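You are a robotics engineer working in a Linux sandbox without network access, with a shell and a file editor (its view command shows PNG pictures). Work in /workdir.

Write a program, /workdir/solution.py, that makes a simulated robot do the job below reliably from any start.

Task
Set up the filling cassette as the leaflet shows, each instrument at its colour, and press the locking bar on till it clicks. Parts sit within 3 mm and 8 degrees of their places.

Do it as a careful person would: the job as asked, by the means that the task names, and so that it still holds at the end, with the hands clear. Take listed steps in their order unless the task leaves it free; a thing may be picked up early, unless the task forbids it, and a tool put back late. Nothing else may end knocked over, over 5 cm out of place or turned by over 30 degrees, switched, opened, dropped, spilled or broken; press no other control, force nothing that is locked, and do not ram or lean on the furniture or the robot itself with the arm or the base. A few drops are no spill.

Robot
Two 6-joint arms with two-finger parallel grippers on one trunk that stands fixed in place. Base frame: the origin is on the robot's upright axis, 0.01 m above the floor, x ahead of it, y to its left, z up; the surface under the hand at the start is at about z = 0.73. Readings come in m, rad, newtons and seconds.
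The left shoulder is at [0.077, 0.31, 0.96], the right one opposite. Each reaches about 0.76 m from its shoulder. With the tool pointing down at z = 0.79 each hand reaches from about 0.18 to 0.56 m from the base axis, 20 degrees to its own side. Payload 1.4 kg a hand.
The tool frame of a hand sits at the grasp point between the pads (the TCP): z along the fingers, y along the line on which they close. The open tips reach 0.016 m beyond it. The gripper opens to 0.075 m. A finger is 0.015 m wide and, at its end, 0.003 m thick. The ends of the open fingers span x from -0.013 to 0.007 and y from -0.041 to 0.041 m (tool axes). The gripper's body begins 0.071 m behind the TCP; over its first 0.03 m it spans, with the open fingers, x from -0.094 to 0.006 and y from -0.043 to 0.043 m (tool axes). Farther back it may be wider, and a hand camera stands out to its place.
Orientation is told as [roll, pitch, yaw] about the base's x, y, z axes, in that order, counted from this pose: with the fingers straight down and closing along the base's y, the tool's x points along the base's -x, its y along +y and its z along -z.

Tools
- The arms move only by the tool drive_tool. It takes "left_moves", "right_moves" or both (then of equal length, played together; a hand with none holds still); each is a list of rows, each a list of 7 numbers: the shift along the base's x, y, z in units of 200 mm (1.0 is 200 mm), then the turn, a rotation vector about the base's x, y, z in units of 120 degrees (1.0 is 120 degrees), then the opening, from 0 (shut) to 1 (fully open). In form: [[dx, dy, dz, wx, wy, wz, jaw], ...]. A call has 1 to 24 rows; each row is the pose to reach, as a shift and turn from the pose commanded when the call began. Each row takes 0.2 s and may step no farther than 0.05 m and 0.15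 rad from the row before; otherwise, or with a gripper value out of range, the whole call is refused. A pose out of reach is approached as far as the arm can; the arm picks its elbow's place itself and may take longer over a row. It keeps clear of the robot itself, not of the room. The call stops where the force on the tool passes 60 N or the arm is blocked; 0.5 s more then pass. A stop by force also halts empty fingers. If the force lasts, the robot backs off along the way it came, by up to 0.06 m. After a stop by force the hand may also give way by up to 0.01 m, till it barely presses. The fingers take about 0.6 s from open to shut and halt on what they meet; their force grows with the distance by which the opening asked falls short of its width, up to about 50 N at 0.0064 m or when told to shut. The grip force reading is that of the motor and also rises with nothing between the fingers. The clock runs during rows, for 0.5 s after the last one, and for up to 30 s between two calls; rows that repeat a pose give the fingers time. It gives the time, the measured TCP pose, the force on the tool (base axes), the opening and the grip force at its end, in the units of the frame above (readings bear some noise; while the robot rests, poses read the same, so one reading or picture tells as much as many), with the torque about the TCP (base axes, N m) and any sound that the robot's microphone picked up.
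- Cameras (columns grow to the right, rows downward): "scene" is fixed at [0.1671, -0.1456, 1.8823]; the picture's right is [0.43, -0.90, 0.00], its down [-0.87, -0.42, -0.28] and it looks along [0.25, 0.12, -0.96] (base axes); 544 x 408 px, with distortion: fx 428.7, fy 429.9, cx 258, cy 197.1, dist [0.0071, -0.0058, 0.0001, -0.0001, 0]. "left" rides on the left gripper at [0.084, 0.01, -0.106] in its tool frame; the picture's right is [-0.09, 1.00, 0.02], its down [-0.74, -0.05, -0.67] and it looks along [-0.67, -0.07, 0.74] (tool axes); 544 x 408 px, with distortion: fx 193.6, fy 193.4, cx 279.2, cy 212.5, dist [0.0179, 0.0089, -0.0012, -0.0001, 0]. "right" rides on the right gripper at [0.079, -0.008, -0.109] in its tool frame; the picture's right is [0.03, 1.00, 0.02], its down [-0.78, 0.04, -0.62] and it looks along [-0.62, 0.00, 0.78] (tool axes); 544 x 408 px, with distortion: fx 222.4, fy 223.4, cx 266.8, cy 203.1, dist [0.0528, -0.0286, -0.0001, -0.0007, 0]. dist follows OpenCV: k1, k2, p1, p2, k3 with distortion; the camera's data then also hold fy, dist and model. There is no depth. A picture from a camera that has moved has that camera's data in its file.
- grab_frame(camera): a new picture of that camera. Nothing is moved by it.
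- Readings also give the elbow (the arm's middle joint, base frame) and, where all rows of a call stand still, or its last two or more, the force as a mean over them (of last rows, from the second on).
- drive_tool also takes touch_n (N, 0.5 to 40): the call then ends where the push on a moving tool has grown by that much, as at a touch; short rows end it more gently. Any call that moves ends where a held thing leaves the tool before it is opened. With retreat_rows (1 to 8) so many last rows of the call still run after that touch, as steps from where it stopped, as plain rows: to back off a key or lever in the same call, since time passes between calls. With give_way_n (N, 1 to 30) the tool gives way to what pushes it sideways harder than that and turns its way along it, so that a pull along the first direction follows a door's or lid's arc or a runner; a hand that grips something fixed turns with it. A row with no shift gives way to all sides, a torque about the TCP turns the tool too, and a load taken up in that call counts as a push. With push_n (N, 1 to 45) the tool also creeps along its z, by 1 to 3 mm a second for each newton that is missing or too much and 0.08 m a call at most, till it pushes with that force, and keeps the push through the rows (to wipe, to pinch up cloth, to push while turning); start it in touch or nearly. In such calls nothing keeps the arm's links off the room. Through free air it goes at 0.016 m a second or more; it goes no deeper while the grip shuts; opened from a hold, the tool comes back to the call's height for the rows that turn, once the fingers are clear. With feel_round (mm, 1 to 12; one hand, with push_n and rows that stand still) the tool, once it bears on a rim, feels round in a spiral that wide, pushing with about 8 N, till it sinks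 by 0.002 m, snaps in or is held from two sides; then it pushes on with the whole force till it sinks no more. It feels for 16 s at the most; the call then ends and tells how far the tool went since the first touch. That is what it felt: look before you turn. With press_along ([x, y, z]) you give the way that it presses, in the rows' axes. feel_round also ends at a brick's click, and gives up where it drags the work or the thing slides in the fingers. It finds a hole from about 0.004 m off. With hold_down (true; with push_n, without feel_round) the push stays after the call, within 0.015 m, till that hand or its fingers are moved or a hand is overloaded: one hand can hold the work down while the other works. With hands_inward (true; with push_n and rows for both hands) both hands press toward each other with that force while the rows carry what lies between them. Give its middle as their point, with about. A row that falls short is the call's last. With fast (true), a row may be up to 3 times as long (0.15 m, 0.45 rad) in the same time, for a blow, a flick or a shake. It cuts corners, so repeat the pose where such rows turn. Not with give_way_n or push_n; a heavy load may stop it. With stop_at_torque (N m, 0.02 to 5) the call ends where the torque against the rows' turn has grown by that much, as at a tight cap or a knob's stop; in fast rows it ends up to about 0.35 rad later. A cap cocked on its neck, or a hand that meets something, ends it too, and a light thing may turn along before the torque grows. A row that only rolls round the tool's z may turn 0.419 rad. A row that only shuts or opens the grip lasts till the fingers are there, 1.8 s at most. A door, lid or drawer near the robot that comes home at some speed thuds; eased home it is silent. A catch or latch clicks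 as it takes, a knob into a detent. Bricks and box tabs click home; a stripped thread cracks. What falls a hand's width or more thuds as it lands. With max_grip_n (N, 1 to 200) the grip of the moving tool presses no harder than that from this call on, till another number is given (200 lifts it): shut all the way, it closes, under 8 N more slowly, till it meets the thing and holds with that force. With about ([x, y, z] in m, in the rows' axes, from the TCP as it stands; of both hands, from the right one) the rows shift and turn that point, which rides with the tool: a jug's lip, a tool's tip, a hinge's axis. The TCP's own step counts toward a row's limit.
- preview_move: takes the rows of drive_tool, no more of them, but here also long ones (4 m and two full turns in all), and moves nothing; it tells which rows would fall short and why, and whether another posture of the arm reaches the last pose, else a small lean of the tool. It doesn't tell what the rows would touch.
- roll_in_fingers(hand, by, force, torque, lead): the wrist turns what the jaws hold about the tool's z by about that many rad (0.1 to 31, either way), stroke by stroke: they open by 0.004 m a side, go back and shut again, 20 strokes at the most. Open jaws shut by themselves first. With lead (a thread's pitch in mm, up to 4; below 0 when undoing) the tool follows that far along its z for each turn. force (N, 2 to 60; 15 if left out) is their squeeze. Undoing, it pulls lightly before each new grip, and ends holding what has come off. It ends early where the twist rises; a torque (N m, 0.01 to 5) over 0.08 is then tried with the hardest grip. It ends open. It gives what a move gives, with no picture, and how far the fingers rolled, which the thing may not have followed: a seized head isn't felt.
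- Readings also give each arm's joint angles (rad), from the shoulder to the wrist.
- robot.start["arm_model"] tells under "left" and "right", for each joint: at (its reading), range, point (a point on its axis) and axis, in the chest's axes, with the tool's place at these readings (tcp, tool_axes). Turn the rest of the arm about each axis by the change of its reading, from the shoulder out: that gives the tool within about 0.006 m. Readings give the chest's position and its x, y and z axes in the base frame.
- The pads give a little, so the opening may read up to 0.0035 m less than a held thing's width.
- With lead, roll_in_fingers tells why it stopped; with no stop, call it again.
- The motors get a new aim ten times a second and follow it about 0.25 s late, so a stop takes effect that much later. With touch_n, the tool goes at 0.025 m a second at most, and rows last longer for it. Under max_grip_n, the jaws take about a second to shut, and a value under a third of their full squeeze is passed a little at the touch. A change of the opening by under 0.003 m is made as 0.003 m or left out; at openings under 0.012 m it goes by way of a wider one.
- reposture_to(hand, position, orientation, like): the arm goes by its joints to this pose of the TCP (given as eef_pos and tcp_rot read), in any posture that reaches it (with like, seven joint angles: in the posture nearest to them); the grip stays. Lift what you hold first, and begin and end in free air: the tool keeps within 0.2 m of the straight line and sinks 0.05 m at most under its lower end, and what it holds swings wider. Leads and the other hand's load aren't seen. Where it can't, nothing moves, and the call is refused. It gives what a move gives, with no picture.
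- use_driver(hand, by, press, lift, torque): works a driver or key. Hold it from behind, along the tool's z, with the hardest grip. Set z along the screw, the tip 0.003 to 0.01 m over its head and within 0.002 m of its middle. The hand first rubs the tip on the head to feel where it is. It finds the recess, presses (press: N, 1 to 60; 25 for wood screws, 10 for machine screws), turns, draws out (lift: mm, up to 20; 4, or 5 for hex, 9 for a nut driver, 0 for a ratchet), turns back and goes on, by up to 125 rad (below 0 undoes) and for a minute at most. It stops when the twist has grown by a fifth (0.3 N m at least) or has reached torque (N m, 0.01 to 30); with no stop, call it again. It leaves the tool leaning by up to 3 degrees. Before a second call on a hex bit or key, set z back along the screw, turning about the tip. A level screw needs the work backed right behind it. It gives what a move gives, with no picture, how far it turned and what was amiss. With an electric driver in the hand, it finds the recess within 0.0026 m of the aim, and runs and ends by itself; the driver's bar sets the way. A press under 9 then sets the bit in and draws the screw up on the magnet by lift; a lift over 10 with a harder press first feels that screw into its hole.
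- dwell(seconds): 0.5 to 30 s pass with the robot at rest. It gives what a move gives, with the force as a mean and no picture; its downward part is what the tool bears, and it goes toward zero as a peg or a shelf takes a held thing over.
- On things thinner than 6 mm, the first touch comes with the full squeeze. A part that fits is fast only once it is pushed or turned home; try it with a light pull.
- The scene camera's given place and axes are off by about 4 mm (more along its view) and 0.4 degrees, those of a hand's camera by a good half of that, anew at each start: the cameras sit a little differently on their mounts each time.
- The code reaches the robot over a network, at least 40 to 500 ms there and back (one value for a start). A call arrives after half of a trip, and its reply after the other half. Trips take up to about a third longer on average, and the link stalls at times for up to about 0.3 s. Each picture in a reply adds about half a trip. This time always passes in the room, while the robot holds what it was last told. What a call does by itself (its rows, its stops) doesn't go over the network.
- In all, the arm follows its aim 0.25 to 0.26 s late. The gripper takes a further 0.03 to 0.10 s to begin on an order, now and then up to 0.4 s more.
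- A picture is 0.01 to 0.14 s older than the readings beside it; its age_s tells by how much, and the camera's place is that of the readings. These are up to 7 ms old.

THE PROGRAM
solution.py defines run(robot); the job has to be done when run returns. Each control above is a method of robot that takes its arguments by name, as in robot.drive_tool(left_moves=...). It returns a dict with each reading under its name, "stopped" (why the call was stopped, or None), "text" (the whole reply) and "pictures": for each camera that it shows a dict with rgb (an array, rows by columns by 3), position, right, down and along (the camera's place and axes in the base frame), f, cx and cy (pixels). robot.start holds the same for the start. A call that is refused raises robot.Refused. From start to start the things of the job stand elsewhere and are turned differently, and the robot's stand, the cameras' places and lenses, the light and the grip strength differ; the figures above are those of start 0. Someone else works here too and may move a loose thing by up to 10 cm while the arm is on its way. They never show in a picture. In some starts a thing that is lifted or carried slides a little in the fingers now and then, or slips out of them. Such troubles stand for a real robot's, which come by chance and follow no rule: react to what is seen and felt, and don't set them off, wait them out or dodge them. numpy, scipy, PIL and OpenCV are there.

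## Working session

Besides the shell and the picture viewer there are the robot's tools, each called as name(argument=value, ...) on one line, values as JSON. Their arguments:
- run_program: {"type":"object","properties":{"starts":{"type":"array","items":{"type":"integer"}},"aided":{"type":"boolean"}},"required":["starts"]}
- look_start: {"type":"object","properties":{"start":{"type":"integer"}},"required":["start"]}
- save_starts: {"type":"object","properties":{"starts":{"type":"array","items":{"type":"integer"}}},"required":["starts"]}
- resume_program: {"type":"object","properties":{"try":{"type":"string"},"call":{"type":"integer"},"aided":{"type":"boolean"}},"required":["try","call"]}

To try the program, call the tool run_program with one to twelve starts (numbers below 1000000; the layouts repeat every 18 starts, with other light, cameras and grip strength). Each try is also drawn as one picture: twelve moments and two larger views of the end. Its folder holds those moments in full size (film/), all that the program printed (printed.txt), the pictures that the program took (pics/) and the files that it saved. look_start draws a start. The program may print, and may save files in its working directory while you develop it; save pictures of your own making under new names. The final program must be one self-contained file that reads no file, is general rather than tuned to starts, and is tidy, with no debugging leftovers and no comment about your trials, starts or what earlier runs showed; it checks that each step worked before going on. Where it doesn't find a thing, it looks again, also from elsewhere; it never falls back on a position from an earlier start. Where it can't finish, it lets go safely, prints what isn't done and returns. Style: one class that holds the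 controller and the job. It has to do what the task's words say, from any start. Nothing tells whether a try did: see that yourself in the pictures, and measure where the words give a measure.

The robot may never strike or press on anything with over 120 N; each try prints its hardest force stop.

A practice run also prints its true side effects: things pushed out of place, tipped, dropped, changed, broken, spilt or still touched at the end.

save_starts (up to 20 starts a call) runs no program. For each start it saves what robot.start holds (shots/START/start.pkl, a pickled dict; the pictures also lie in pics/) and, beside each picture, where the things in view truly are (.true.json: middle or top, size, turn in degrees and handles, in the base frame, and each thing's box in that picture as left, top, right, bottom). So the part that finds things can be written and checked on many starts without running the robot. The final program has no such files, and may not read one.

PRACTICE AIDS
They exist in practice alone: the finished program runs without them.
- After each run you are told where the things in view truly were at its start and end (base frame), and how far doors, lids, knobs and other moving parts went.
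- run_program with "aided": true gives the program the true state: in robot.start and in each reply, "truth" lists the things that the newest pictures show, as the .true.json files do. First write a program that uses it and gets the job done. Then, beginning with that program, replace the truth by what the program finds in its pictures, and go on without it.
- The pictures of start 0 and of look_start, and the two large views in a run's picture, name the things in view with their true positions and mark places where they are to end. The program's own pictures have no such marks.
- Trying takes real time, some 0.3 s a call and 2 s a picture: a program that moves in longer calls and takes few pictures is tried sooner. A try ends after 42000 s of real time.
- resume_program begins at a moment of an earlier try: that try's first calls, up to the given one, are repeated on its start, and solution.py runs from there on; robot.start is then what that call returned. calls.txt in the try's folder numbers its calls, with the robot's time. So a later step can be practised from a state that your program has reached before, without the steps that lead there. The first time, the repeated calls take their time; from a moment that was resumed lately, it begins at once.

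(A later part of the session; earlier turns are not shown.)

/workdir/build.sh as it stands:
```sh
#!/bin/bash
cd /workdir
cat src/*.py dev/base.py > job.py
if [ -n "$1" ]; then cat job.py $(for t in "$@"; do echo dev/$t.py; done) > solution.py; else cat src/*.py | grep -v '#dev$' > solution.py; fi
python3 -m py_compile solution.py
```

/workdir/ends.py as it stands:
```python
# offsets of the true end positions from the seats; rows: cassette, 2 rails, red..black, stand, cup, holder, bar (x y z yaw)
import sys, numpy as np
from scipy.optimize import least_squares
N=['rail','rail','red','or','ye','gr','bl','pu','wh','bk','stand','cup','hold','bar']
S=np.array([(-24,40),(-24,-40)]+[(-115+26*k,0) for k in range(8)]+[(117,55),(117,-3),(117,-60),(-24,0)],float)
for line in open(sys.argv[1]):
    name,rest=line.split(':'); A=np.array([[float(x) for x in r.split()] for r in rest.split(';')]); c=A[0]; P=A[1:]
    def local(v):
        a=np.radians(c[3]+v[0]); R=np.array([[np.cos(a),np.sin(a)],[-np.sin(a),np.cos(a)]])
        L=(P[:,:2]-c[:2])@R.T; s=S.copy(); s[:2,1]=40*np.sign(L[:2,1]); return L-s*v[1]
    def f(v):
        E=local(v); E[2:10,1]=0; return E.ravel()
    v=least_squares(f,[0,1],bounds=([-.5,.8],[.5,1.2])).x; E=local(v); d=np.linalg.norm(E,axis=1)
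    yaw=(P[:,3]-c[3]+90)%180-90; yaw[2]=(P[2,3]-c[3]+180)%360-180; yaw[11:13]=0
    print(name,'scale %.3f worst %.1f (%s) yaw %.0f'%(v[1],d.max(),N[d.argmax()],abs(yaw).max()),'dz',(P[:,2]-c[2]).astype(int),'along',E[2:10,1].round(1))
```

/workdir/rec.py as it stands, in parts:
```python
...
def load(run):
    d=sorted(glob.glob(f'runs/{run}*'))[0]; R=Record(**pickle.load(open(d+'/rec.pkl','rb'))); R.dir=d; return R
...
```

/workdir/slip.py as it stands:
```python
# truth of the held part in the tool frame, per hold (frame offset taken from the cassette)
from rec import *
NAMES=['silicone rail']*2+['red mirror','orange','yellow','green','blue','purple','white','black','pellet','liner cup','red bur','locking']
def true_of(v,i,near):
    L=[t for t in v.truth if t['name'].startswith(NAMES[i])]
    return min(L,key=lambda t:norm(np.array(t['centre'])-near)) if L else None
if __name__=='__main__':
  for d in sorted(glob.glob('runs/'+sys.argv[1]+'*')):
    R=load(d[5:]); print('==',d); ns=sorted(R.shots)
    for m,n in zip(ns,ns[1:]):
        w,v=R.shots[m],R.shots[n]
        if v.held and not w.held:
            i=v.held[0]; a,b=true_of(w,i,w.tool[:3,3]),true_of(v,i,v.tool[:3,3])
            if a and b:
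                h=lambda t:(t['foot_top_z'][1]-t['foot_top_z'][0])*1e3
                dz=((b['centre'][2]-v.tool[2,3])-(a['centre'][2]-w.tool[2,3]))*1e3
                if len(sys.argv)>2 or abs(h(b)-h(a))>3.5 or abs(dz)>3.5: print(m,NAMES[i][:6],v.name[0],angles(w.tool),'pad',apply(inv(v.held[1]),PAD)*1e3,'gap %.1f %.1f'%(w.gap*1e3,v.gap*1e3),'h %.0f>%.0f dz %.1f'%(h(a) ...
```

run_program(starts=[200,220,221,222,223,224,225,226,227,228,229,230], aided=true)

```text
start 200: the program ran to its end; ended at 1334 s after 641 calls; force stops 0; side effects: none; picture: runs/053_start200/film.png
truly, at the start (base frame, m): filling cassette middle [0.469, 0.002, 0.753], turned -80.0 degrees; silicone rail middle [0.466, -0.325, 0.752], turned 108.0 degrees; silicone rail middle [0.507, -0.329, 0.752], turned 116.0 degrees; red mirror middle [0.457, 0.268, 0.756], turned -103.0 degrees; orange explorer middle [0.475, 0.347, 0.756], turned -103.0 degrees; yellow pocket probe middle [0.446, 0.216, 0.756], turned -103.0 degrees; green excavator middle [0.487, 0.399, 0.756], turned -103.0 degrees; blue plugger middle [0.469, 0.321, 0.756], turned -103.0 degrees; purple burnisher middle [0.451, 0.242, 0.756], turned -103.0 degrees; white liner applicator middle [0.481, 0.372, 0.756], turned -103.0 degrees; black composite paddle middle [0.463, 0.294, 0.756], turned -103.0 degrees; red bur stand middle [0.563, -0.217, 0.761], turned -148.0 degrees; liner cup middle [0.566, -0.283, 0.756], turned 128.0 degrees; pellet holder middle [0.605, -0.368, 0.759], turned -99.0 degrees; locking bar middle [0.535, -0.305, 0.752], turned 111.0 degrees; grey drying tray middle [0.466, 0.307, 0.749], turned -103.0 degrees
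truly, at the end (base frame, m): filling cassette middle [0.469, 0.002, 0.753], turned -81.0 degrees; silicone rail middle [0.428, 0.018, 0.752], turned 99.0 degrees; silicone rail middle [0.502, 0.031, 0.752], turned 99.0 degrees; red mirror middle [0.451, 0.108, 0.756], turned -81.0 degrees; orange explorer middle [0.456, 0.084, 0.756], turned -81.0 degrees; yellow pocket probe middle [0.46, 0.06, 0.756], turned -80.0 degrees; green excavator middle [0.463, 0.037, 0.756], turned -81.0 degrees; blue plugger middle [0.468, 0.013, 0.756], turned -81.0 degrees; purple burnisher middle [0.471, -0.011, 0.756], turned -81.0 degrees; white liner applicator middle [0.476, -0.035, 0.756], turned -81.0 degrees; black composite paddle middle [0.479, -0.058, 0.756], turned -80.0 degrees; red bur stand middle [0.537, -0.097, 0.76], turned -80.0 degrees; liner cup middle [0.484, -0.106, 0.755], turned -137.0 degrees; pellet holder middle [0.432, -0.114, 0.759], turned -18.0 degrees; locking bar middle [0.465, 0.024, 0.771], turned 99.0 degrees; grey drying tray middle [0.466, 0.307, 0.749], turned -103.0 degrees
The cassette is set up, and the locking bar has clicked.
real 1645 s, 641 calls, 221 pictures, not seated: []

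start 220: the program ran to its end; ended at 687 s after 419 calls; force stops 0; side effects: none; picture: runs/053_start220/film.png
truly, at the start (base frame, m): filling cassette middle [0.505, -0.052, 0.76], turned -94.0 degrees; silicone rail middle [0.497, -0.378, 0.759], turned 106.0 degrees; silicone rail middle [0.534, -0.392, 0.759], turned -76.0 degrees; red mirror middle [0.51, 0.2, 0.763], turned -98.0 degrees; orange explorer middle [0.522, 0.283, 0.763], turned -98.0 degrees; yellow pocket probe middle [0.503, 0.145, 0.763], turned -98.0 degrees; green excavator middle [0.529, 0.338, 0.763], turned -98.0 degrees; blue plugger middle [0.518, 0.255, 0.763], turned -98.0 degrees; purple burnisher middle [0.514, 0.227, 0.763], turned 82.0 degrees; white liner applicator middle [0.525, 0.31, 0.763], turned -98.0 degrees; black composite paddle middle [0.506, 0.173, 0.763], turned 82.0 degrees; red bur stand middle [0.589, -0.282, 0.768], turned 37.0 degrees; liner cup middle [0.612, -0.35, 0.763], turned -16.0 degrees; pellet holder middle [0.661, -0.398, 0.766], turned -108.0 degrees; locking bar middle [0.574, -0.369, 0.759], turned 109.0 degrees; cream fittings tray middle [0.563, -0.367, 0.749], turned -73.0 degrees
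truly, at the end (base frame, m): filling cassette middle [0.505, -0.052, 0.76], turned -94.0 degrees; silicone rail middle [0.469, -0.026, 0.759], turned 86.0 degrees; silicone rail middle [0.546, -0.032, 0.759], turned -94.0 degrees; red mirror middle [0.512, 0.059, 0.763], turned -94.0 degrees; orange explorer middle [0.512, 0.034, 0.763], turned -94.0 degrees; yellow pocket probe middle [0.51, 0.009, 0.763], turned -94.0 degrees; green excavator middle [0.508, -0.016, 0.763], turned -94.0 degrees; blue plugger middle [0.506, -0.041, 0.763], turned -94.0 degrees; purple burnisher middle [0.505, -0.067, 0.763], turned 86.0 degrees; white liner applicator middle [0.503, -0.092, 0.763], turned -94.0 degrees; black composite paddle middle [0.501, -0.116, 0.763], turned 86.0 degrees; red bur stand middle [0.551, -0.168, 0.767], turned 86.0 degrees; liner cup middle [0.495, -0.164, 0.763], turned 41.0 degrees; pellet holder middle [0.441, -0.161, 0.766], turned -51.0 degrees; locking bar middle [0.507, -0.029, 0.779], turned 86.0 degrees; cream fittings tray middle [0.563, -0.367, 0.749], turned -73.0 degrees
The cassette is set up, and the locking bar has clicked.
real 825 s, 419 calls, 141 pictures, not seated: []

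start 221: the program ran to its end; ended at 964 s after 492 calls; force stops 0; side effects: none; picture: runs/053_start221/film.png
truly, at the start (base frame, m): filling cassette middle [0.414, 0.006, 0.761], turned -87.0 degrees; silicone rail middle [0.347, -0.31, 0.759], turned 95.0 degrees; silicone rail middle [0.394, -0.318, 0.759], turned -80.0 degrees; red mirror middle [0.45, 0.264, 0.765], turned -89.0 degrees; orange explorer middle [0.448, 0.354, 0.765], turned -89.0 degrees; yellow pocket probe middle [0.452, 0.204, 0.765], turned -89.0 degrees; green excavator middle [0.447, 0.413, 0.765], turned -89.0 degrees; blue plugger middle [0.451, 0.234, 0.765], turned -89.0 degrees; purple burnisher middle [0.449, 0.324, 0.765], turned -89.0 degrees; white liner applicator middle [0.448, 0.383, 0.765], turned -89.0 degrees; black composite paddle middle [0.45, 0.293, 0.765], turned -89.0 degrees; red bur stand middle [0.513, -0.244, 0.769], turned -58.0 degrees; liner cup middle [0.516, -0.322, 0.763], turned 93.0 degrees; pellet holder middle [0.534, -0.367, 0.767], turned 61.0 degrees; locking bar middle [0.465, -0.305, 0.757], turned 92.0 degrees; cream fittings tray middle [0.445, -0.309, 0.748], turned -84.0 degrees
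truly, at the end (base frame, m): filling cassette middle [0.414, 0.006, 0.761], turned -87.0 degrees; silicone rail middle [0.454, 0.033, 0.759], turned 93.0 degrees; silicone rail middle [0.371, 0.029, 0.759], turned -87.0 degrees; red mirror middle [0.408, 0.124, 0.764], turned -87.0 degrees; orange explorer middle [0.41, 0.098, 0.764], turned -87.0 degrees; yellow pocket probe middle [0.41, 0.071, 0.764], turned -87.0 degrees; green excavator middle [0.412, 0.044, 0.764], turned -87.0 degrees; blue plugger middle [0.413, 0.018, 0.764], turned -87.0 degrees; purple burnisher middle [0.413, -0.009, 0.764], turned -88.0 degrees; white liner applicator middle [0.416, -0.037, 0.764], turned -87.0 degrees; black composite paddle middle [0.417, -0.064, 0.764], turned -88.0 degrees; red bur stand middle [0.476, -0.112, 0.769], turned 92.0 degrees; liner cup middle [0.417, -0.114, 0.764], turned 157.0 degrees; pellet holder middle [0.357, -0.118, 0.767], turned 122.0 degrees; locking bar middle [0.412, 0.031, 0.781], turned 93.0 degrees; cream fittings tray middle [0.445, -0.309, 0.748], turned -84.0 degrees
The cassette is set up, and the locking bar has clicked.
real 1101 s, 492 calls, 163 pictures, not seated: []

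start 222: the program ran to its end; ended at 787 s after 498 calls; force stops 0; side effects: none; picture: runs/053_start222/film.png
truly, at the start (base frame, m): filling cassette middle [0.527, -0.026, 0.761], turned -83.0 degrees; silicone rail middle [0.463, -0.393, 0.759], turned 100.0 degrees; silicone rail middle [0.494, -0.381, 0.759], turned 98.0 degrees; red mirror middle [0.5, 0.244, 0.764], turned -92.0 degrees; orange explorer middle [0.504, 0.335, 0.764], turned -92.0 degrees; yellow pocket probe middle [0.498, 0.184, 0.764], turned -92.0 degrees; green excavator middle [0.506, 0.395, 0.764], turned -92.0 degrees; blue plugger middle [0.503, 0.305, 0.764], turned -92.0 degrees; purple burnisher middle [0.505, 0.364, 0.764], turned 88.0 degrees; white liner applicator middle [0.499, 0.214, 0.764], turned 88.0 degrees; black composite paddle middle [0.501, 0.274, 0.764], turned -92.0 degrees; red bur stand middle [0.582, -0.289, 0.768], turned 151.0 degrees; liner cup middle [0.591, -0.36, 0.763], turned -59.0 degrees; pellet holder middle [0.616, -0.434, 0.767], turned 88.0 degrees; locking bar middle [0.54, -0.352, 0.759], turned 103.0 degrees; cream fittings tray middle [0.525, -0.366, 0.748], turned -73.0 degrees
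truly, at the end (base frame, m): filling cassette middle [0.527, -0.026, 0.761], turned -83.0 degrees; silicone rail middle [0.484, -0.006, 0.759], turned 96.0 degrees; silicone rail middle [0.566, 0.003, 0.759], turned 96.0 degrees; red mirror middle [0.514, 0.093, 0.764], turned -84.0 degrees; orange explorer middle [0.518, 0.066, 0.764], turned -83.0 degrees; yellow pocket probe middle [0.521, 0.04, 0.764], turned -84.0 degrees; green excavator middle [0.524, 0.012, 0.764], turned -83.0 degrees; blue plugger middle [0.525, -0.015, 0.764], turned -84.0 degrees; purple burnisher middle [0.53, -0.041, 0.764], turned 96.0 degrees; white liner applicator middle [0.532, -0.069, 0.764], turned 96.0 degrees; black composite paddle middle [0.535, -0.096, 0.764], turned -84.0 degrees; red bur stand middle [0.598, -0.14, 0.768], turned 96.0 degrees; liner cup middle [0.538, -0.148, 0.763], turned 7.0 degrees; pellet holder middle [0.479, -0.154, 0.767], turned 154.0 degrees; locking bar middle [0.525, -0.001, 0.78], turned 97.0 degrees; cream fittings tray middle [0.525, -0.366, 0.748], turned -73.0 degrees
The cassette is set up, and the locking bar has clicked.
real 915 s, 498 calls, 168 pictures, not seated: []

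start 223: the program ran to its end; ended at 672 s after 416 calls; force stops 0; side effects: none; picture: runs/053_start223/film.png
truly, at the start (base frame, m): filling cassette middle [0.358, 0.003, 0.761], turned -87.0 degrees; silicone rail middle [0.311, -0.283, 0.759], turned 91.0 degrees; silicone rail middle [0.355, -0.279, 0.759], turned 87.0 degrees; red mirror middle [0.393, 0.281, 0.764], turned -85.0 degrees; orange explorer middle [0.396, 0.253, 0.764], turned -85.0 degrees; yellow pocket probe middle [0.398, 0.225, 0.764], turned -85.0 degrees; green excavator middle [0.381, 0.421, 0.764], turned -85.0 degrees; blue plugger middle [0.388, 0.338, 0.764], turned -85.0 degrees; purple burnisher middle [0.386, 0.366, 0.764], turned -85.0 degrees; white liner applicator middle [0.383, 0.393, 0.764], turned -85.0 degrees; black composite paddle middle [0.391, 0.309, 0.764], turned -85.0 degrees; red bur stand middle [0.456, -0.222, 0.768], turned 116.0 degrees; liner cup middle [0.442, -0.269, 0.763], turned 9.0 degrees; pellet holder middle [0.446, -0.388, 0.767], turned -39.0 degrees; locking bar middle [0.382, -0.286, 0.759], turned -94.0 degrees; cream fittings tray middle [0.385, -0.3, 0.749], turned -91.0 degrees
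truly, at the end (base frame, m): filling cassette middle [0.358, 0.002, 0.761], turned -87.0 degrees; silicone rail middle [0.317, 0.024, 0.76], turned 93.0 degrees; silicone rail middle [0.396, 0.027, 0.76], turned 93.0 degrees; red mirror middle [0.351, 0.114, 0.764], turned -87.0 degrees; orange explorer middle [0.355, 0.089, 0.764], turned -87.0 degrees; yellow pocket probe middle [0.355, 0.064, 0.764], turned -87.0 degrees; green excavator middle [0.356, 0.039, 0.764], turned -87.0 degrees; blue plugger middle [0.357, 0.013, 0.764], turned -87.0 degrees; purple burnisher middle [0.359, -0.012, 0.764], turned -87.0 degrees; white liner applicator middle [0.361, -0.037, 0.764], turned -87.0 degrees; black composite paddle middle [0.361, -0.063, 0.764], turned -87.0 degrees; red bur stand middle [0.417, -0.109, 0.768], turned -87.0 degrees; liner cup middle [0.361, -0.112, 0.764], turned 74.0 degrees; pellet holder middle [0.305, -0.115, 0.767], turned 41.0 degrees; locking bar middle [0.356, 0.026, 0.78], turned -87.0 degrees; cream fittings tray middle [0.385, -0.3, 0.749], turned -91.0 degrees
The cassette is set up, and the locking bar has clicked.
real 839 s, 416 calls, 143 pictures, not seated: []

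start 224: the program ran to its end; ended at 908 s after 466 calls; force stops 0; side effects: none; picture: runs/053_start224/film.png
truly, at the start (base frame, m): filling cassette middle [0.441, -0.083, 0.749], turned -84.0 degrees; silicone rail middle [0.374, -0.419, 0.747], turned -94.0 degrees; silicone rail middle [0.437, -0.397, 0.747], turned 82.0 degrees; red mirror middle [0.397, 0.192, 0.753], turned -79.0 degrees; orange explorer middle [0.38, 0.281, 0.753], turned -79.0 degrees; yellow pocket probe middle [0.41, 0.131, 0.753], turned -79.0 degrees; green excavator middle [0.368, 0.342, 0.753], turned -79.0 degrees; blue plugger middle [0.386, 0.251, 0.753], turned -79.0 degrees; purple burnisher middle [0.404, 0.162, 0.753], turned -79.0 degrees; white liner applicator middle [0.374, 0.311, 0.753], turned -79.0 degrees; black composite paddle middle [0.392, 0.221, 0.753], turned -79.0 degrees; red bur stand middle [0.53, -0.349, 0.757], turned 116.0 degrees; liner cup middle [0.519, -0.409, 0.751], turned -52.0 degrees; pellet holder middle [0.531, -0.476, 0.755], turned -56.0 degrees; locking bar middle [0.471, -0.411, 0.747], turned 84.0 degrees; grey drying tray middle [0.389, 0.236, 0.744], turned -79.0 degrees
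truly, at the end (base frame, m): filling cassette middle [0.441, -0.083, 0.749], turned -84.0 degrees; silicone rail middle [0.48, -0.054, 0.748], turned -84.0 degrees; silicone rail middle [0.396, -0.063, 0.748], turned 96.0 degrees; red mirror middle [0.428, 0.037, 0.753], turned -84.0 degrees; orange explorer middle [0.431, 0.01, 0.753], turned -84.0 degrees; yellow pocket probe middle [0.433, -0.017, 0.753], turned -84.0 degrees; green excavator middle [0.437, -0.044, 0.753], turned -84.0 degrees; blue plugger middle [0.441, -0.072, 0.753], turned -84.0 degrees; purple burnisher middle [0.443, -0.098, 0.753], turned -84.0 degrees; white liner applicator middle [0.446, -0.127, 0.753], turned -84.0 degrees; black composite paddle middle [0.449, -0.154, 0.753], turned -84.0 degrees; red bur stand middle [0.512, -0.199, 0.757], turned -83.0 degrees; liner cup middle [0.451, -0.206, 0.752], turned 28.0 degrees; pellet holder middle [0.391, -0.212, 0.756], turned 9.0 degrees; locking bar middle [0.438, -0.058, 0.769], turned 96.0 degrees; cream fittings tray middle [0.454, -0.409, 0.736], turned -96.0 degrees
The cassette is set up, and the locking bar has clicked.
real 1011 s, 466 calls, 152 pictures, not seated: []

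start 225: the program ran to its end; ended at 811 s after 490 calls; force stops 0; side effects: none; picture: runs/053_start225/film.png
truly, at the start (base frame, m): filling cassette middle [0.494, -0.132, 0.753], turned -95.0 degrees; silicone rail middle [0.435, -0.427, 0.752], turned 90.0 degrees; silicone rail middle [0.49, -0.421, 0.752], turned 87.0 degrees; red mirror middle [0.498, 0.126, 0.756], turned -87.0 degrees; orange explorer middle [0.492, 0.266, 0.756], turned -87.0 degrees; yellow pocket probe middle [0.502, 0.07, 0.756], turned -87.0 degrees; green excavator middle [0.495, 0.21, 0.756], turned -87.0 degrees; blue plugger middle [0.496, 0.182, 0.756], turned -87.0 degrees; purple burnisher middle [0.5, 0.098, 0.756], turned -87.0 degrees; white liner applicator middle [0.493, 0.237, 0.756], turned -87.0 degrees; black composite paddle middle [0.498, 0.153, 0.756], turned -87.0 degrees; red bur stand middle [0.594, -0.361, 0.761], turned 99.0 degrees; liner cup middle [0.596, -0.449, 0.756], turned 13.0 degrees; pellet holder middle [0.57, -0.399, 0.759], turned 164.0 degrees; locking bar middle [0.523, -0.413, 0.752], turned -95.0 degrees; cream fittings tray middle [0.516, -0.423, 0.742], turned -93.0 degrees
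truly, at the end (base frame, m): filling cassette middle [0.494, -0.132, 0.753], turned -95.0 degrees; silicone rail middle [0.535, -0.112, 0.752], turned 85.0 degrees; silicone rail middle [0.458, -0.106, 0.752], turned 85.0 degrees; red mirror middle [0.504, -0.021, 0.756], turned -95.0 degrees; orange explorer middle [0.502, -0.046, 0.756], turned -95.0 degrees; yellow pocket probe middle [0.499, -0.071, 0.756], turned -95.0 degrees; green excavator middle [0.496, -0.096, 0.756], turned -95.0 degrees; blue plugger middle [0.494, -0.121, 0.756], turned -95.0 degrees; purple burnisher middle [0.492, -0.146, 0.756], turned -95.0 degrees; white liner applicator middle [0.491, -0.172, 0.756], turned -95.0 degrees; black composite paddle middle [0.489, -0.197, 0.756], turned -95.0 degrees; red bur stand middle [0.537, -0.25, 0.76], turned -95.0 degrees; liner cup middle [0.481, -0.244, 0.755], turned 82.0 degrees; pellet holder middle [0.425, -0.239, 0.759], turned -126.0 degrees; locking bar middle [0.496, -0.109, 0.772], turned -95.0 degrees; cream fittings tray middle [0.516, -0.423, 0.742], turned -93.0 degrees
The cassette is set up, and the locking bar has clicked.
real 938 s, 490 calls, 159 pictures, not seated: []

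start 226: the program ran to its end; ended at 1035 s after 514 calls; force stops 0; side effects: none; picture: runs/053_start226/film.png
truly, at the start (base frame, m): filling cassette middle [0.506, -0.07, 0.756], turned 155.0 degrees; silicone rail middle [0.428, -0.379, 0.754], turned 80.0 degrees; silicone rail middle [0.468, -0.395, 0.754], turned 83.0 degrees; red mirror middle [0.517, 0.193, 0.759], turned -87.0 degrees; orange explorer middle [0.512, 0.28, 0.759], turned -87.0 degrees; yellow pocket probe middle [0.521, 0.135, 0.759], turned -87.0 degrees; green excavator middle [0.509, 0.338, 0.759], turned -87.0 degrees; blue plugger middle [0.514, 0.251, 0.759], turned -87.0 degrees; purple burnisher middle [0.519, 0.165, 0.759], turned -87.0 degrees; white liner applicator middle [0.511, 0.308, 0.759], turned -87.0 degrees; black composite paddle middle [0.516, 0.221, 0.759], turned -87.0 degrees; red bur stand middle [0.571, -0.355, 0.763], turned -131.0 degrees; liner cup middle [0.569, -0.42, 0.758], turned 60.0 degrees; pellet holder middle [0.563, -0.521, 0.762], turned 31.0 degrees; locking bar middle [0.511, -0.407, 0.754], turned 87.0 degrees; cream fittings tray middle [0.496, -0.406, 0.744], turned -93.0 degrees
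truly, at the end (base frame, m): filling cassette middle [0.506, -0.07, 0.756], turned 155.0 degrees; silicone rail middle [0.545, -0.044, 0.754], turned 155.0 degrees; silicone rail middle [0.511, -0.117, 0.754], turned 155.0 degrees; red mirror middle [0.61, -0.119, 0.759], turned 155.0 degrees; orange explorer middle [0.587, -0.109, 0.759], turned 155.0 degrees; yellow pocket probe middle [0.563, -0.097, 0.759], turned -25.0 degrees; green excavator middle [0.541, -0.085, 0.759], turned 155.0 degrees; blue plugger middle [0.517, -0.075, 0.759], turned 155.0 degrees; purple burnisher middle [0.493, -0.064, 0.759], turned 155.0 degrees; white liner applicator middle [0.469, -0.053, 0.759], turned 155.0 degrees; black composite paddle middle [0.447, -0.041, 0.759], turned 155.0 degrees; red bur stand middle [0.378, -0.071, 0.763], turned 155.0 degrees; liner cup middle [0.403, -0.018, 0.758], turned 64.0 degrees; pellet holder middle [0.426, 0.033, 0.762], turned 80.0 degrees; locking bar middle [0.528, -0.08, 0.775], turned 155.0 degrees; cream fittings tray middle [0.496, -0.406, 0.744], turned -93.0 degrees
The cassette is set up, and the locking bar has clicked.
real 1117 s, 514 calls, 158 pictures, not seated: []

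start 227: the program ran to its end; ended at 1298 s after 671 calls; force stops 0; side effects: none; picture: runs/053_start227/film.png
truly, at the start (base frame, m): filling cassette middle [0.479, -0.121, 0.749], turned 178.0 degrees; silicone rail middle [0.424, -0.468, 0.748], turned 92.0 degrees; silicone rail middle [0.478, -0.438, 0.748], turned 90.0 degrees; red mirror middle [0.495, 0.144, 0.752], turned -76.0 degrees; orange explorer middle [0.475, 0.226, 0.752], turned -76.0 degrees; yellow pocket probe middle [0.51, 0.09, 0.752], turned -76.0 degrees; green excavator middle [0.462, 0.28, 0.752], turned -76.0 degrees; blue plugger middle [0.482, 0.199, 0.752], turned -76.0 degrees; purple burnisher middle [0.503, 0.117, 0.752], turned -76.0 degrees; white liner applicator middle [0.469, 0.252, 0.752], turned -76.0 degrees; black composite paddle middle [0.489, 0.171, 0.752], turned -76.0 degrees; red bur stand middle [0.556, -0.377, 0.757], turned -91.0 degrees; liner cup middle [0.572, -0.449, 0.752], turned 16.0 degrees; pellet holder middle [0.552, -0.531, 0.755], turned 173.0 degrees; locking bar middle [0.51, -0.464, 0.748], turned 89.0 degrees; grey drying tray middle [0.486, 0.185, 0.745], turned -76.0 degrees
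truly, at the end (base frame, m): filling cassette middle [0.48, -0.121, 0.749], turned 178.0 degrees; silicone rail middle [0.504, -0.084, 0.748], turned 178.0 degrees; silicone rail middle [0.501, -0.161, 0.748], turned 178.0 degrees; red mirror middle [0.59, -0.124, 0.752], turned 178.0 degrees; orange explorer middle [0.565, -0.126, 0.752], turned 178.0 degrees; yellow pocket probe middle [0.54, -0.125, 0.752], turned -2.0 degrees; green excavator middle [0.515, -0.123, 0.752], turned 178.0 degrees; blue plugger middle [0.49, -0.122, 0.752], turned 178.0 degrees; purple burnisher middle [0.464, -0.12, 0.752], turned 178.0 degrees; white liner applicator middle [0.44, -0.119, 0.752], turned 178.0 degrees; black composite paddle middle [0.415, -0.117, 0.752], turned 178.0 degrees; red bur stand middle [0.365, -0.169, 0.756], turned -2.0 degrees; liner cup middle [0.368, -0.113, 0.752], turned 59.0 degrees; pellet holder middle [0.37, -0.059, 0.755], turned -132.0 degrees; locking bar middle [0.503, -0.122, 0.768], turned 178.0 degrees; cream fittings tray middle [0.498, -0.454, 0.738], turned -94.0 degrees
The cassette is set up, and the locking bar has clicked.
real 1399 s, 671 calls, 206 pictures, not seated: []

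start 228: the program ran to its end; ended at 904 s after 515 calls; force stops 0; side effects: none; picture: runs/053_start228/film.png
truly, at the start (base frame, m): filling cassette middle [0.524, -0.044, 0.758], turned 11.0 degrees; silicone rail middle [0.473, -0.393, 0.757], turned -81.0 degrees; silicone rail middle [0.524, -0.37, 0.757], turned 84.0 degrees; red mirror middle [0.511, 0.163, 0.761], turned -94.0 degrees; orange explorer middle [0.518, 0.244, 0.761], turned -94.0 degrees; yellow pocket probe middle [0.507, 0.111, 0.761], turned -94.0 degrees; green excavator middle [0.522, 0.297, 0.761], turned -94.0 degrees; blue plugger middle [0.516, 0.217, 0.761], turned -94.0 degrees; purple burnisher middle [0.509, 0.137, 0.761], turned -94.0 degrees; white liner applicator middle [0.52, 0.27, 0.761], turned -94.0 degrees; black composite paddle middle [0.513, 0.19, 0.761], turned -94.0 degrees; red bur stand middle [0.613, -0.296, 0.765], turned -54.0 degrees; liner cup middle [0.62, -0.412, 0.761], turned -109.0 degrees; pellet holder middle [0.593, -0.477, 0.764], turned -145.0 degrees; locking bar middle [0.561, -0.371, 0.757], turned 87.0 degrees; cream fittings tray middle [0.546, -0.382, 0.747], turned -93.0 degrees
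truly, at the end (base frame, m): filling cassette middle [0.524, -0.044, 0.758], turned 11.0 degrees; silicone rail middle [0.509, -0.085, 0.756], turned 11.0 degrees; silicone rail middle [0.495, -0.013, 0.756], turned -169.0 degrees; red mirror middle [0.419, -0.064, 0.761], turned 11.0 degrees; orange explorer middle [0.443, -0.061, 0.761], turned -169.0 degrees; yellow pocket probe middle [0.467, -0.056, 0.761], turned -169.0 degrees; green excavator middle [0.49, -0.05, 0.761], turned -169.0 degrees; blue plugger middle [0.514, -0.046, 0.761], turned -169.0 degrees; purple burnisher middle [0.537, -0.041, 0.761], turned -169.0 degrees; white liner applicator middle [0.56, -0.036, 0.761], turned -169.0 degrees; black composite paddle middle [0.584, -0.032, 0.761], turned -169.0 degrees; red bur stand middle [0.621, 0.026, 0.765], turned 11.0 degrees; liner cup middle [0.631, -0.027, 0.76], turned -70.0 degrees; pellet holder middle [0.64, -0.078, 0.763], turned -104.0 degrees; locking bar middle [0.502, -0.049, 0.775], turned -169.0 degrees; cream fittings tray middle [0.546, -0.382, 0.747], turned -93.0 degrees
The cassette is set up, and the locking bar has clicked.
real 1030 s, 515 calls, 167 pictures, not seated: []

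start 229: the program ran to its end; ended at 784 s after 503 calls; force stops 0; side effects: none; picture: runs/053_start229/film.png
truly, at the start (base frame, m): filling cassette middle [0.456, -0.171, 0.75], turned -96.0 degrees; silicone rail middle [0.369, -0.463, 0.748], turned 81.0 degrees; silicone rail middle [0.42, -0.495, 0.748], turned 93.0 degrees; red mirror middle [0.459, 0.107, 0.753], turned -89.0 degrees; orange explorer middle [0.457, 0.195, 0.753], turned -89.0 degrees; yellow pocket probe middle [0.461, 0.049, 0.753], turned -89.0 degrees; green excavator middle [0.456, 0.253, 0.753], turned -89.0 degrees; blue plugger middle [0.458, 0.166, 0.753], turned -89.0 degrees; purple burnisher middle [0.46, 0.078, 0.753], turned -89.0 degrees; white liner applicator middle [0.456, 0.224, 0.753], turned -89.0 degrees; black composite paddle middle [0.459, 0.136, 0.753], turned -89.0 degrees; red bur stand middle [0.503, -0.401, 0.757], turned 92.0 degrees; liner cup middle [0.533, -0.474, 0.752], turned -78.0 degrees; pellet holder middle [0.51, -0.536, 0.756], turned -170.0 degrees; locking bar middle [0.469, -0.476, 0.748], turned 97.0 degrees; grey drying tray middle [0.458, 0.151, 0.745], turned -89.0 degrees
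truly, at the end (base frame, m): filling cassette middle [0.456, -0.171, 0.75], turned -96.0 degrees; silicone rail middle [0.419, -0.143, 0.748], turned 84.0 degrees; silicone rail middle [0.499, -0.151, 0.748], turned 84.0 degrees; red mirror middle [0.469, -0.056, 0.753], turned -96.0 degrees; orange explorer middle [0.467, -0.082, 0.753], turned -96.0 degrees; yellow pocket probe middle [0.465, -0.108, 0.753], turned -96.0 degrees; green excavator middle [0.461, -0.134, 0.753], turned -96.0 degrees; blue plugger middle [0.458, -0.16, 0.753], turned -96.0 degrees; purple burnisher middle [0.455, -0.185, 0.753], turned -96.0 degrees; white liner applicator middle [0.452, -0.212, 0.753], turned -96.0 degrees; black composite paddle middle [0.449, -0.239, 0.753], turned -96.0 degrees; liner cup middle [0.441, -0.288, 0.752], turned -9.0 degrees; pellet holder middle [0.383, -0.282, 0.756], turned -99.0 degrees; locking bar middle [0.459, -0.147, 0.769], turned 84.0 degrees; cream fittings tray middle [0.442, -0.482, 0.738], turned -89.0 degrees; grey drying tray middle [0.458, 0.151, 0.745], turned -89.0 degrees
The cassette is set up, and the locking bar has clicked.
real 956 s, 503 calls, 161 pictures, not seated: []

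start 230: the program ran to its end; ended at 1169 s after 584 calls; force stops 0; side effects: none; picture: runs/053_start230/film.png
truly, at the start (base frame, m): filling cassette middle [0.439, -0.115, 0.754], turned -84.0 degrees; silicone rail middle [0.39, -0.447, 0.752], turned -102.0 degrees; silicone rail middle [0.43, -0.435, 0.752], turned 77.0 degrees; red mirror middle [0.412, 0.15, 0.757], turned -82.0 degrees; orange explorer middle [0.4, 0.238, 0.757], turned -82.0 degrees; yellow pocket probe middle [0.421, 0.092, 0.757], turned -82.0 degrees; green excavator middle [0.404, 0.209, 0.757], turned 98.0 degrees; blue plugger middle [0.392, 0.296, 0.757], turned 98.0 degrees; purple burnisher middle [0.416, 0.121, 0.757], turned -82.0 degrees; white liner applicator middle [0.408, 0.179, 0.757], turned -82.0 degrees; black composite paddle middle [0.396, 0.267, 0.757], turned -82.0 degrees; red bur stand middle [0.529, -0.378, 0.761], turned 101.0 degrees; liner cup middle [0.524, -0.444, 0.756], turned 173.0 degrees; pellet holder middle [0.501, -0.53, 0.76], turned 8.0 degrees; locking bar middle [0.469, -0.452, 0.752], turned 80.0 degrees; cream fittings tray middle [0.453, -0.449, 0.741], turned -100.0 degrees
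truly, at the end (base frame, m): filling cassette middle [0.439, -0.115, 0.754], turned -84.0 degrees; silicone rail middle [0.396, -0.095, 0.752], turned -84.0 degrees; silicone rail middle [0.478, -0.085, 0.752], turned 96.0 degrees; red mirror middle [0.427, 0.002, 0.757], turned -83.0 degrees; orange explorer middle [0.431, -0.024, 0.757], turned -83.0 degrees; yellow pocket probe middle [0.433, -0.05, 0.757], turned -83.0 degrees; green excavator middle [0.436, -0.077, 0.757], turned 97.0 degrees; blue plugger middle [0.438, -0.104, 0.757], turned 97.0 degrees; purple burnisher middle [0.442, -0.13, 0.757], turned -83.0 degrees; white liner applicator middle [0.445, -0.156, 0.757], turned -83.0 degrees; black composite paddle middle [0.446, -0.182, 0.757], turned -83.0 degrees; red bur stand middle [0.509, -0.227, 0.761], turned -84.0 degrees; liner cup middle [0.449, -0.234, 0.756], turned -109.0 degrees; pellet holder middle [0.391, -0.24, 0.76], turned -177.0 degrees; locking bar middle [0.437, -0.09, 0.773], turned 96.0 degrees; cream fittings tray middle [0.453, -0.449, 0.741], turned -100.0 degrees
The cassette is set up, and the locking bar has clicked.
real 1327 s, 584 calls, 190 pictures, not seated: []
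```

```bash
cd /workdir && cp -r src src_v12 && for d in runs/053_*; do echo "== $d slid $(grep -c SLID $d/log.txt) plans $(grep -c PLAN $d/log.txt)"; grep -E "SETBACK|STOPPED|ROOM|thud" $d/log.txt | cut -c1-150; done; ls runs/053_start229 runs/053_start229/film; ls runs/053_start229/pics | tail -5
```

```text
== runs/053_start200 slid 7 plans 22
SETBACK 373 the pellet holder is not where it was
SETBACK 387 the pellet holder has moved
SETBACK 395 no grip brings the pellet holder to its place
SETBACK 399 no grip brings the pellet holder to its place
SETBACK 430 the pellet holder was not found
  STOPPED 534 stopped in row 5 (right hand): the held thing left the tool; the commanded pose is now the measured one
SETBACK 534 stopped in row 5 (right hand): the held thing left the tool; the commanded pose is now the measured one
== runs/053_start220 slid 2 plans 16
== runs/053_start221 slid 1 plans 20
== runs/053_start222 slid 2 plans 20
== runs/053_start223 slid 0 plans 17
== runs/053_start224 slid 0 plans 19
== runs/053_start225 slid 1 plans 20
== runs/053_start226 slid 0 plans 18
SETBACK 424 the liner cup is not where it was
== runs/053_start227 slid 1 plans 27
  STOPPED 537 stopped in row 11 (right hand): the held thing left the tool; the commanded pose is now the measured one
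SETBACK 537 stopped in row 11 (right hand): the held thing left the tool; the commanded pose is now the measured one
  STOPPED 559 stopped in row 13 (right hand): the held thing left the tool; the commanded pose is now the measured one
SETBACK 559 stopped in row 13 (right hand): the held thing left the tool; the commanded pose is now the measured one
== runs/053_start228 slid 1 plans 21
SETBACK 65 the rail is not where it was
== runs/053_start229 slid 0 plans 19
== runs/053_start230 slid 2 plans 24
SETBACK 451 the pellet holder is not where it was
runs/053_start229:
calls.txt
film
film.png
log.txt
pics
printed.txt
rec.pkl
solution.py

runs/053_start229/film:
00_0s.png
01_28s.png
02_58s.png
03_121s.png
04_156s.png
05_201s.png
06_261s.png
07_325s.png
08_406s.png
09_560s.png
10_691s.png
11_784s.png
542_right.png
547_right.json
547_right.png
549_scene.json
549_scene.png
```

View /workdir/runs/053_start229/film.png

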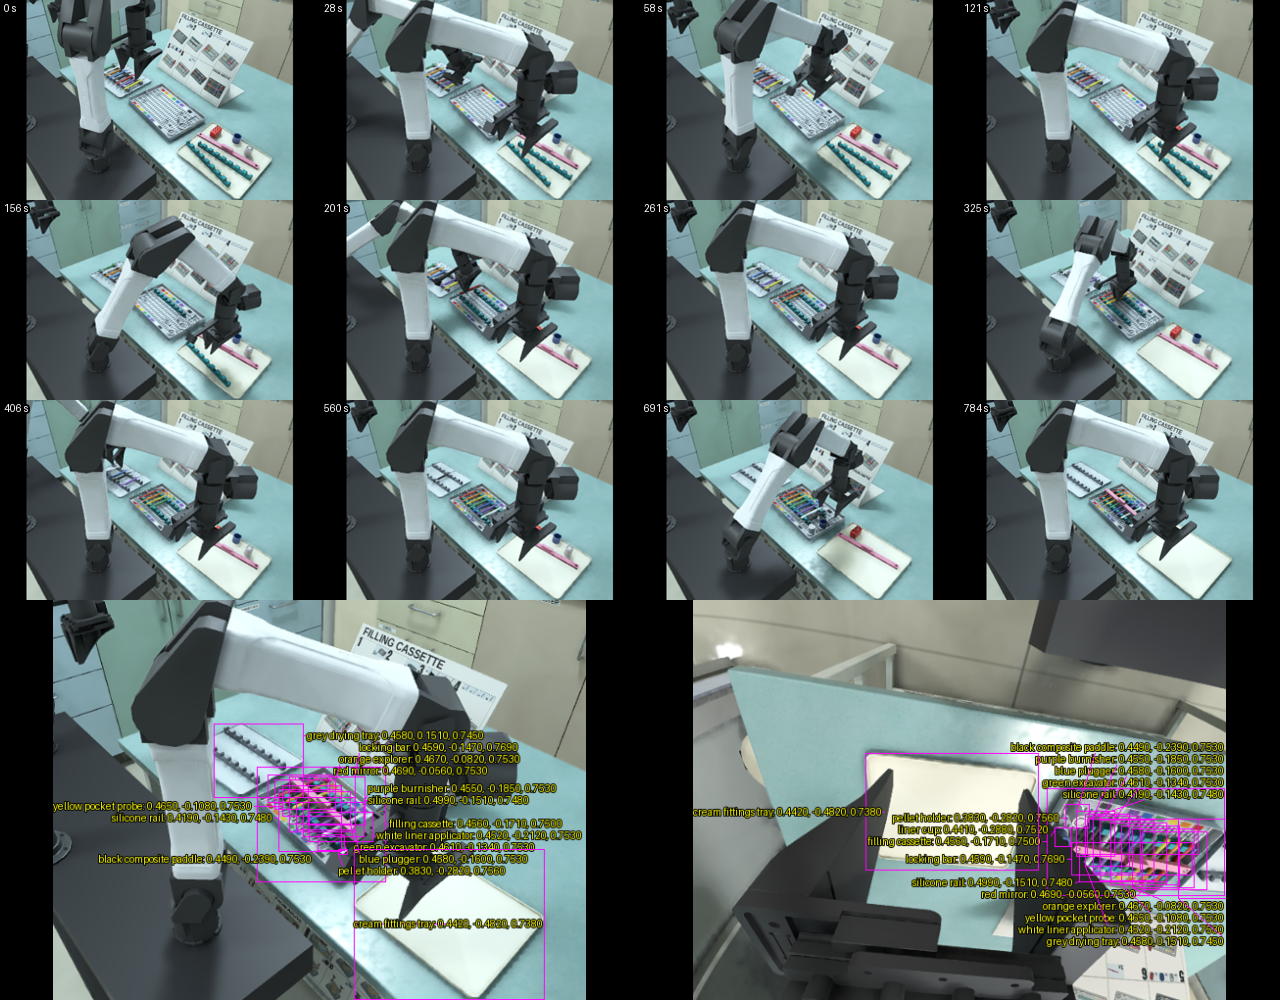

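```bash
cd /workdir && cat fin.py | head -30; cat > ends2.py <<'E'
import sys,glob,pickle,os
os.environ['OFFLINE']='1'
from job import *
order=['filling','silicone','red mirror','orange','yellow','green','blue','purple','white','black','red bur','liner cup','pellet','locking']
out=open('etmp.txt','w')
for d in sorted(glob.glob(f'runs/{sys.argv[1]}*')):
    S=pickle.load(open(d+'/rec.pkl','rb'))['shots']; rows=[]
    for name in order:
        for n in sorted(S,reverse=True):
            L=[t for t in S[n].truth if t['name'].startswith(name)]
            if len(L)>=1+(name=='silicone'): break
        rows+=['%.1f %.1f %.1f %.1f'%(*np.array(t['centre'])*1e3,t['yaw']) for t in L]
    print(d.split('start')[1]+':',';'.join(rows),file=out)
out.close(); os.system('python3 ends.py etmp.txt')
E
python3 ends2.py 053
```

```text
# true end offsets in the cassette frame (mm) vs. the program's own verdicts
from slip import *
import re
for d in sorted(glob.glob('runs/'+sys.argv[1]+'*')):
    R=load(d[5:]); v=R.shots[max(R.shots)]; c=thing(v,'filling'); u=c['size'][0]/290; L=open(d+'/log.txt').read()
    C=pose(c['centre'])@turn('z',c['yaw']); P=make_parts(); E=[]
    for i,p in enumerate(P):
        t=true_of(v,i,apply(C,p.place*u)); E.append((apply(inv(C),t['centre'])-p.place*u)[:2]*1e3 if t else [99,99])
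    E=np.array(E); J=[]
    for i in range(2,10):
        m=re.findall(r'JUDGE (\d+) %s True \[ *(\S+)'%P[i].name,L)
        if m: s=np.sign(apply(inv(R.shots[int(m[0][0])].cassette),R.shots[int(m[0][0])].camera[:3,3])[1]); J.append([E[i,1],float(m[0][1]),float(m[-1][1]),s])
    J=np.array(J)
    if len(J): print(d[-2:],'true',J[:,0],'first-true %.1f last-true %.1f side %.1f'%((J[:,1]-J[:,0]).mean(),(J[:,2]-J[:,0]).mean(),J[:,3].mean()),'rails/bar y %.1f'%E[[0,1,13],1][abs(E[[0,1,13],1])<5].mean(),'small',*E[10:13])
200 scale 0.930 worst 1.5 (bk) yaw 1 dz [-1 -1  3  3  3  3  3  3  3  3  7  2  6 18] along [-0.4  0.6  0.6 -0.2  0.8 -0.2  0.8  0. ]
220 scale 0.965 worst 1.6 (or) yaw 0 dz [-1 -1  3  3  3  3  3  3  3  3  7  3  6 19] along [0.  1.6 1.2 0.7 0.3 0.9 0.5 0. ]
221 scale 1.033 worst 1.8 (pu) yaw 1 dz [-2 -2  3  3  3  3  3  3  3  3  8  3  6 20] along [-0.5  0.3 -1.  -0.2 -0.4 -1.7 -0.  -0.3]
222 scale 1.041 worst 1.7 (ye) yaw 1 dz [-2 -2  3  3  3  3  3  3  3  3  7  2  6 19] along [ 0.7  1.6  1.6  1.4 -0.7  1.3  0.1 -0.1]
223 scale 0.976 worst 1.4 (red) yaw 0 dz [-1 -1  3  3  3  3  3  3  3  3  7  3  6 19] along [-1.4  1.3  0.1 -0.2 -0.5  0.3  1.1 -0.2]
224 scale 1.053 worst 1.3 (bl) yaw 1 dz [-1 -1  4  4  4  4  4  4  4  4  8  3  7 20] along [-0.1  0.  -0.9  0.2  1.2  0.4  0.3  0.4]
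225 scale 0.969 worst 1.3 (gr) yaw 0 dz [-1 -1  3  3  3  3  3  3  3  3  7  2  6 19] along [-0.3  0.  -0.7 -1.3 -1.  -0.7  0.7  1. ]
226 scale 0.995 worst 1.7 (or) yaw 0 dz [-2 -2  3  3  3  3  3  3  3  3  7  2  6 19] along [ 0.4  1.1  0.4 -1.2 -0.1  0.1  0.2 -1.3]
227 scale 0.960 worst 1.8 (red) yaw 0 dz [-1 -1  3  3  3  3  3  3  3  3  7  3  6 19] along [-1.7  1.3  1.4  0.5  0.6 -0.3 -0.3 -1.2]
228 scale 0.924 worst 1.7 (or) yaw 0 dz [-2 -2  3  3  3  3  3  3  3  3  7  2  5 17] along [-0.1 -1.6 -1.2  0.4 -0.1  0.5  1.1  0.6]
229 scale 1.010 worst 2.3 (ye) yaw 1 dz [-2 -2  3  3  3  3  3  3  3  3  7  2  6 19] along [0.8 1.6 2.3 1.1 0.8 0.5 0.3 0.2]
230 scale 1.022 worst 2.2 (or) yaw 1 dz [-2 -2  3  3  3  3  3  3  3  3  7  2  6 19] along [ 1.1  2.2  1.3  1.3  0.2  1.3  1.4 -0.5]
```

```bash
cd /workdir && ./build.sh && cp solution.py solution_v12.py && grep -nE "truth|#dev|pickle|open\(|log\(|BLOOM" solution.py | grep -v "np.log"; awk 'length>120' solution.py; wc -l solution.py; grep -c "^class " solution.py; python3 -m pyflakes solution.py 2>&1 | head; diff solution_v11.py solution.py | grep -c '^[<>]'
```

```text
2004 solution.py
1
python3.13: No module named pyflakes
57
```

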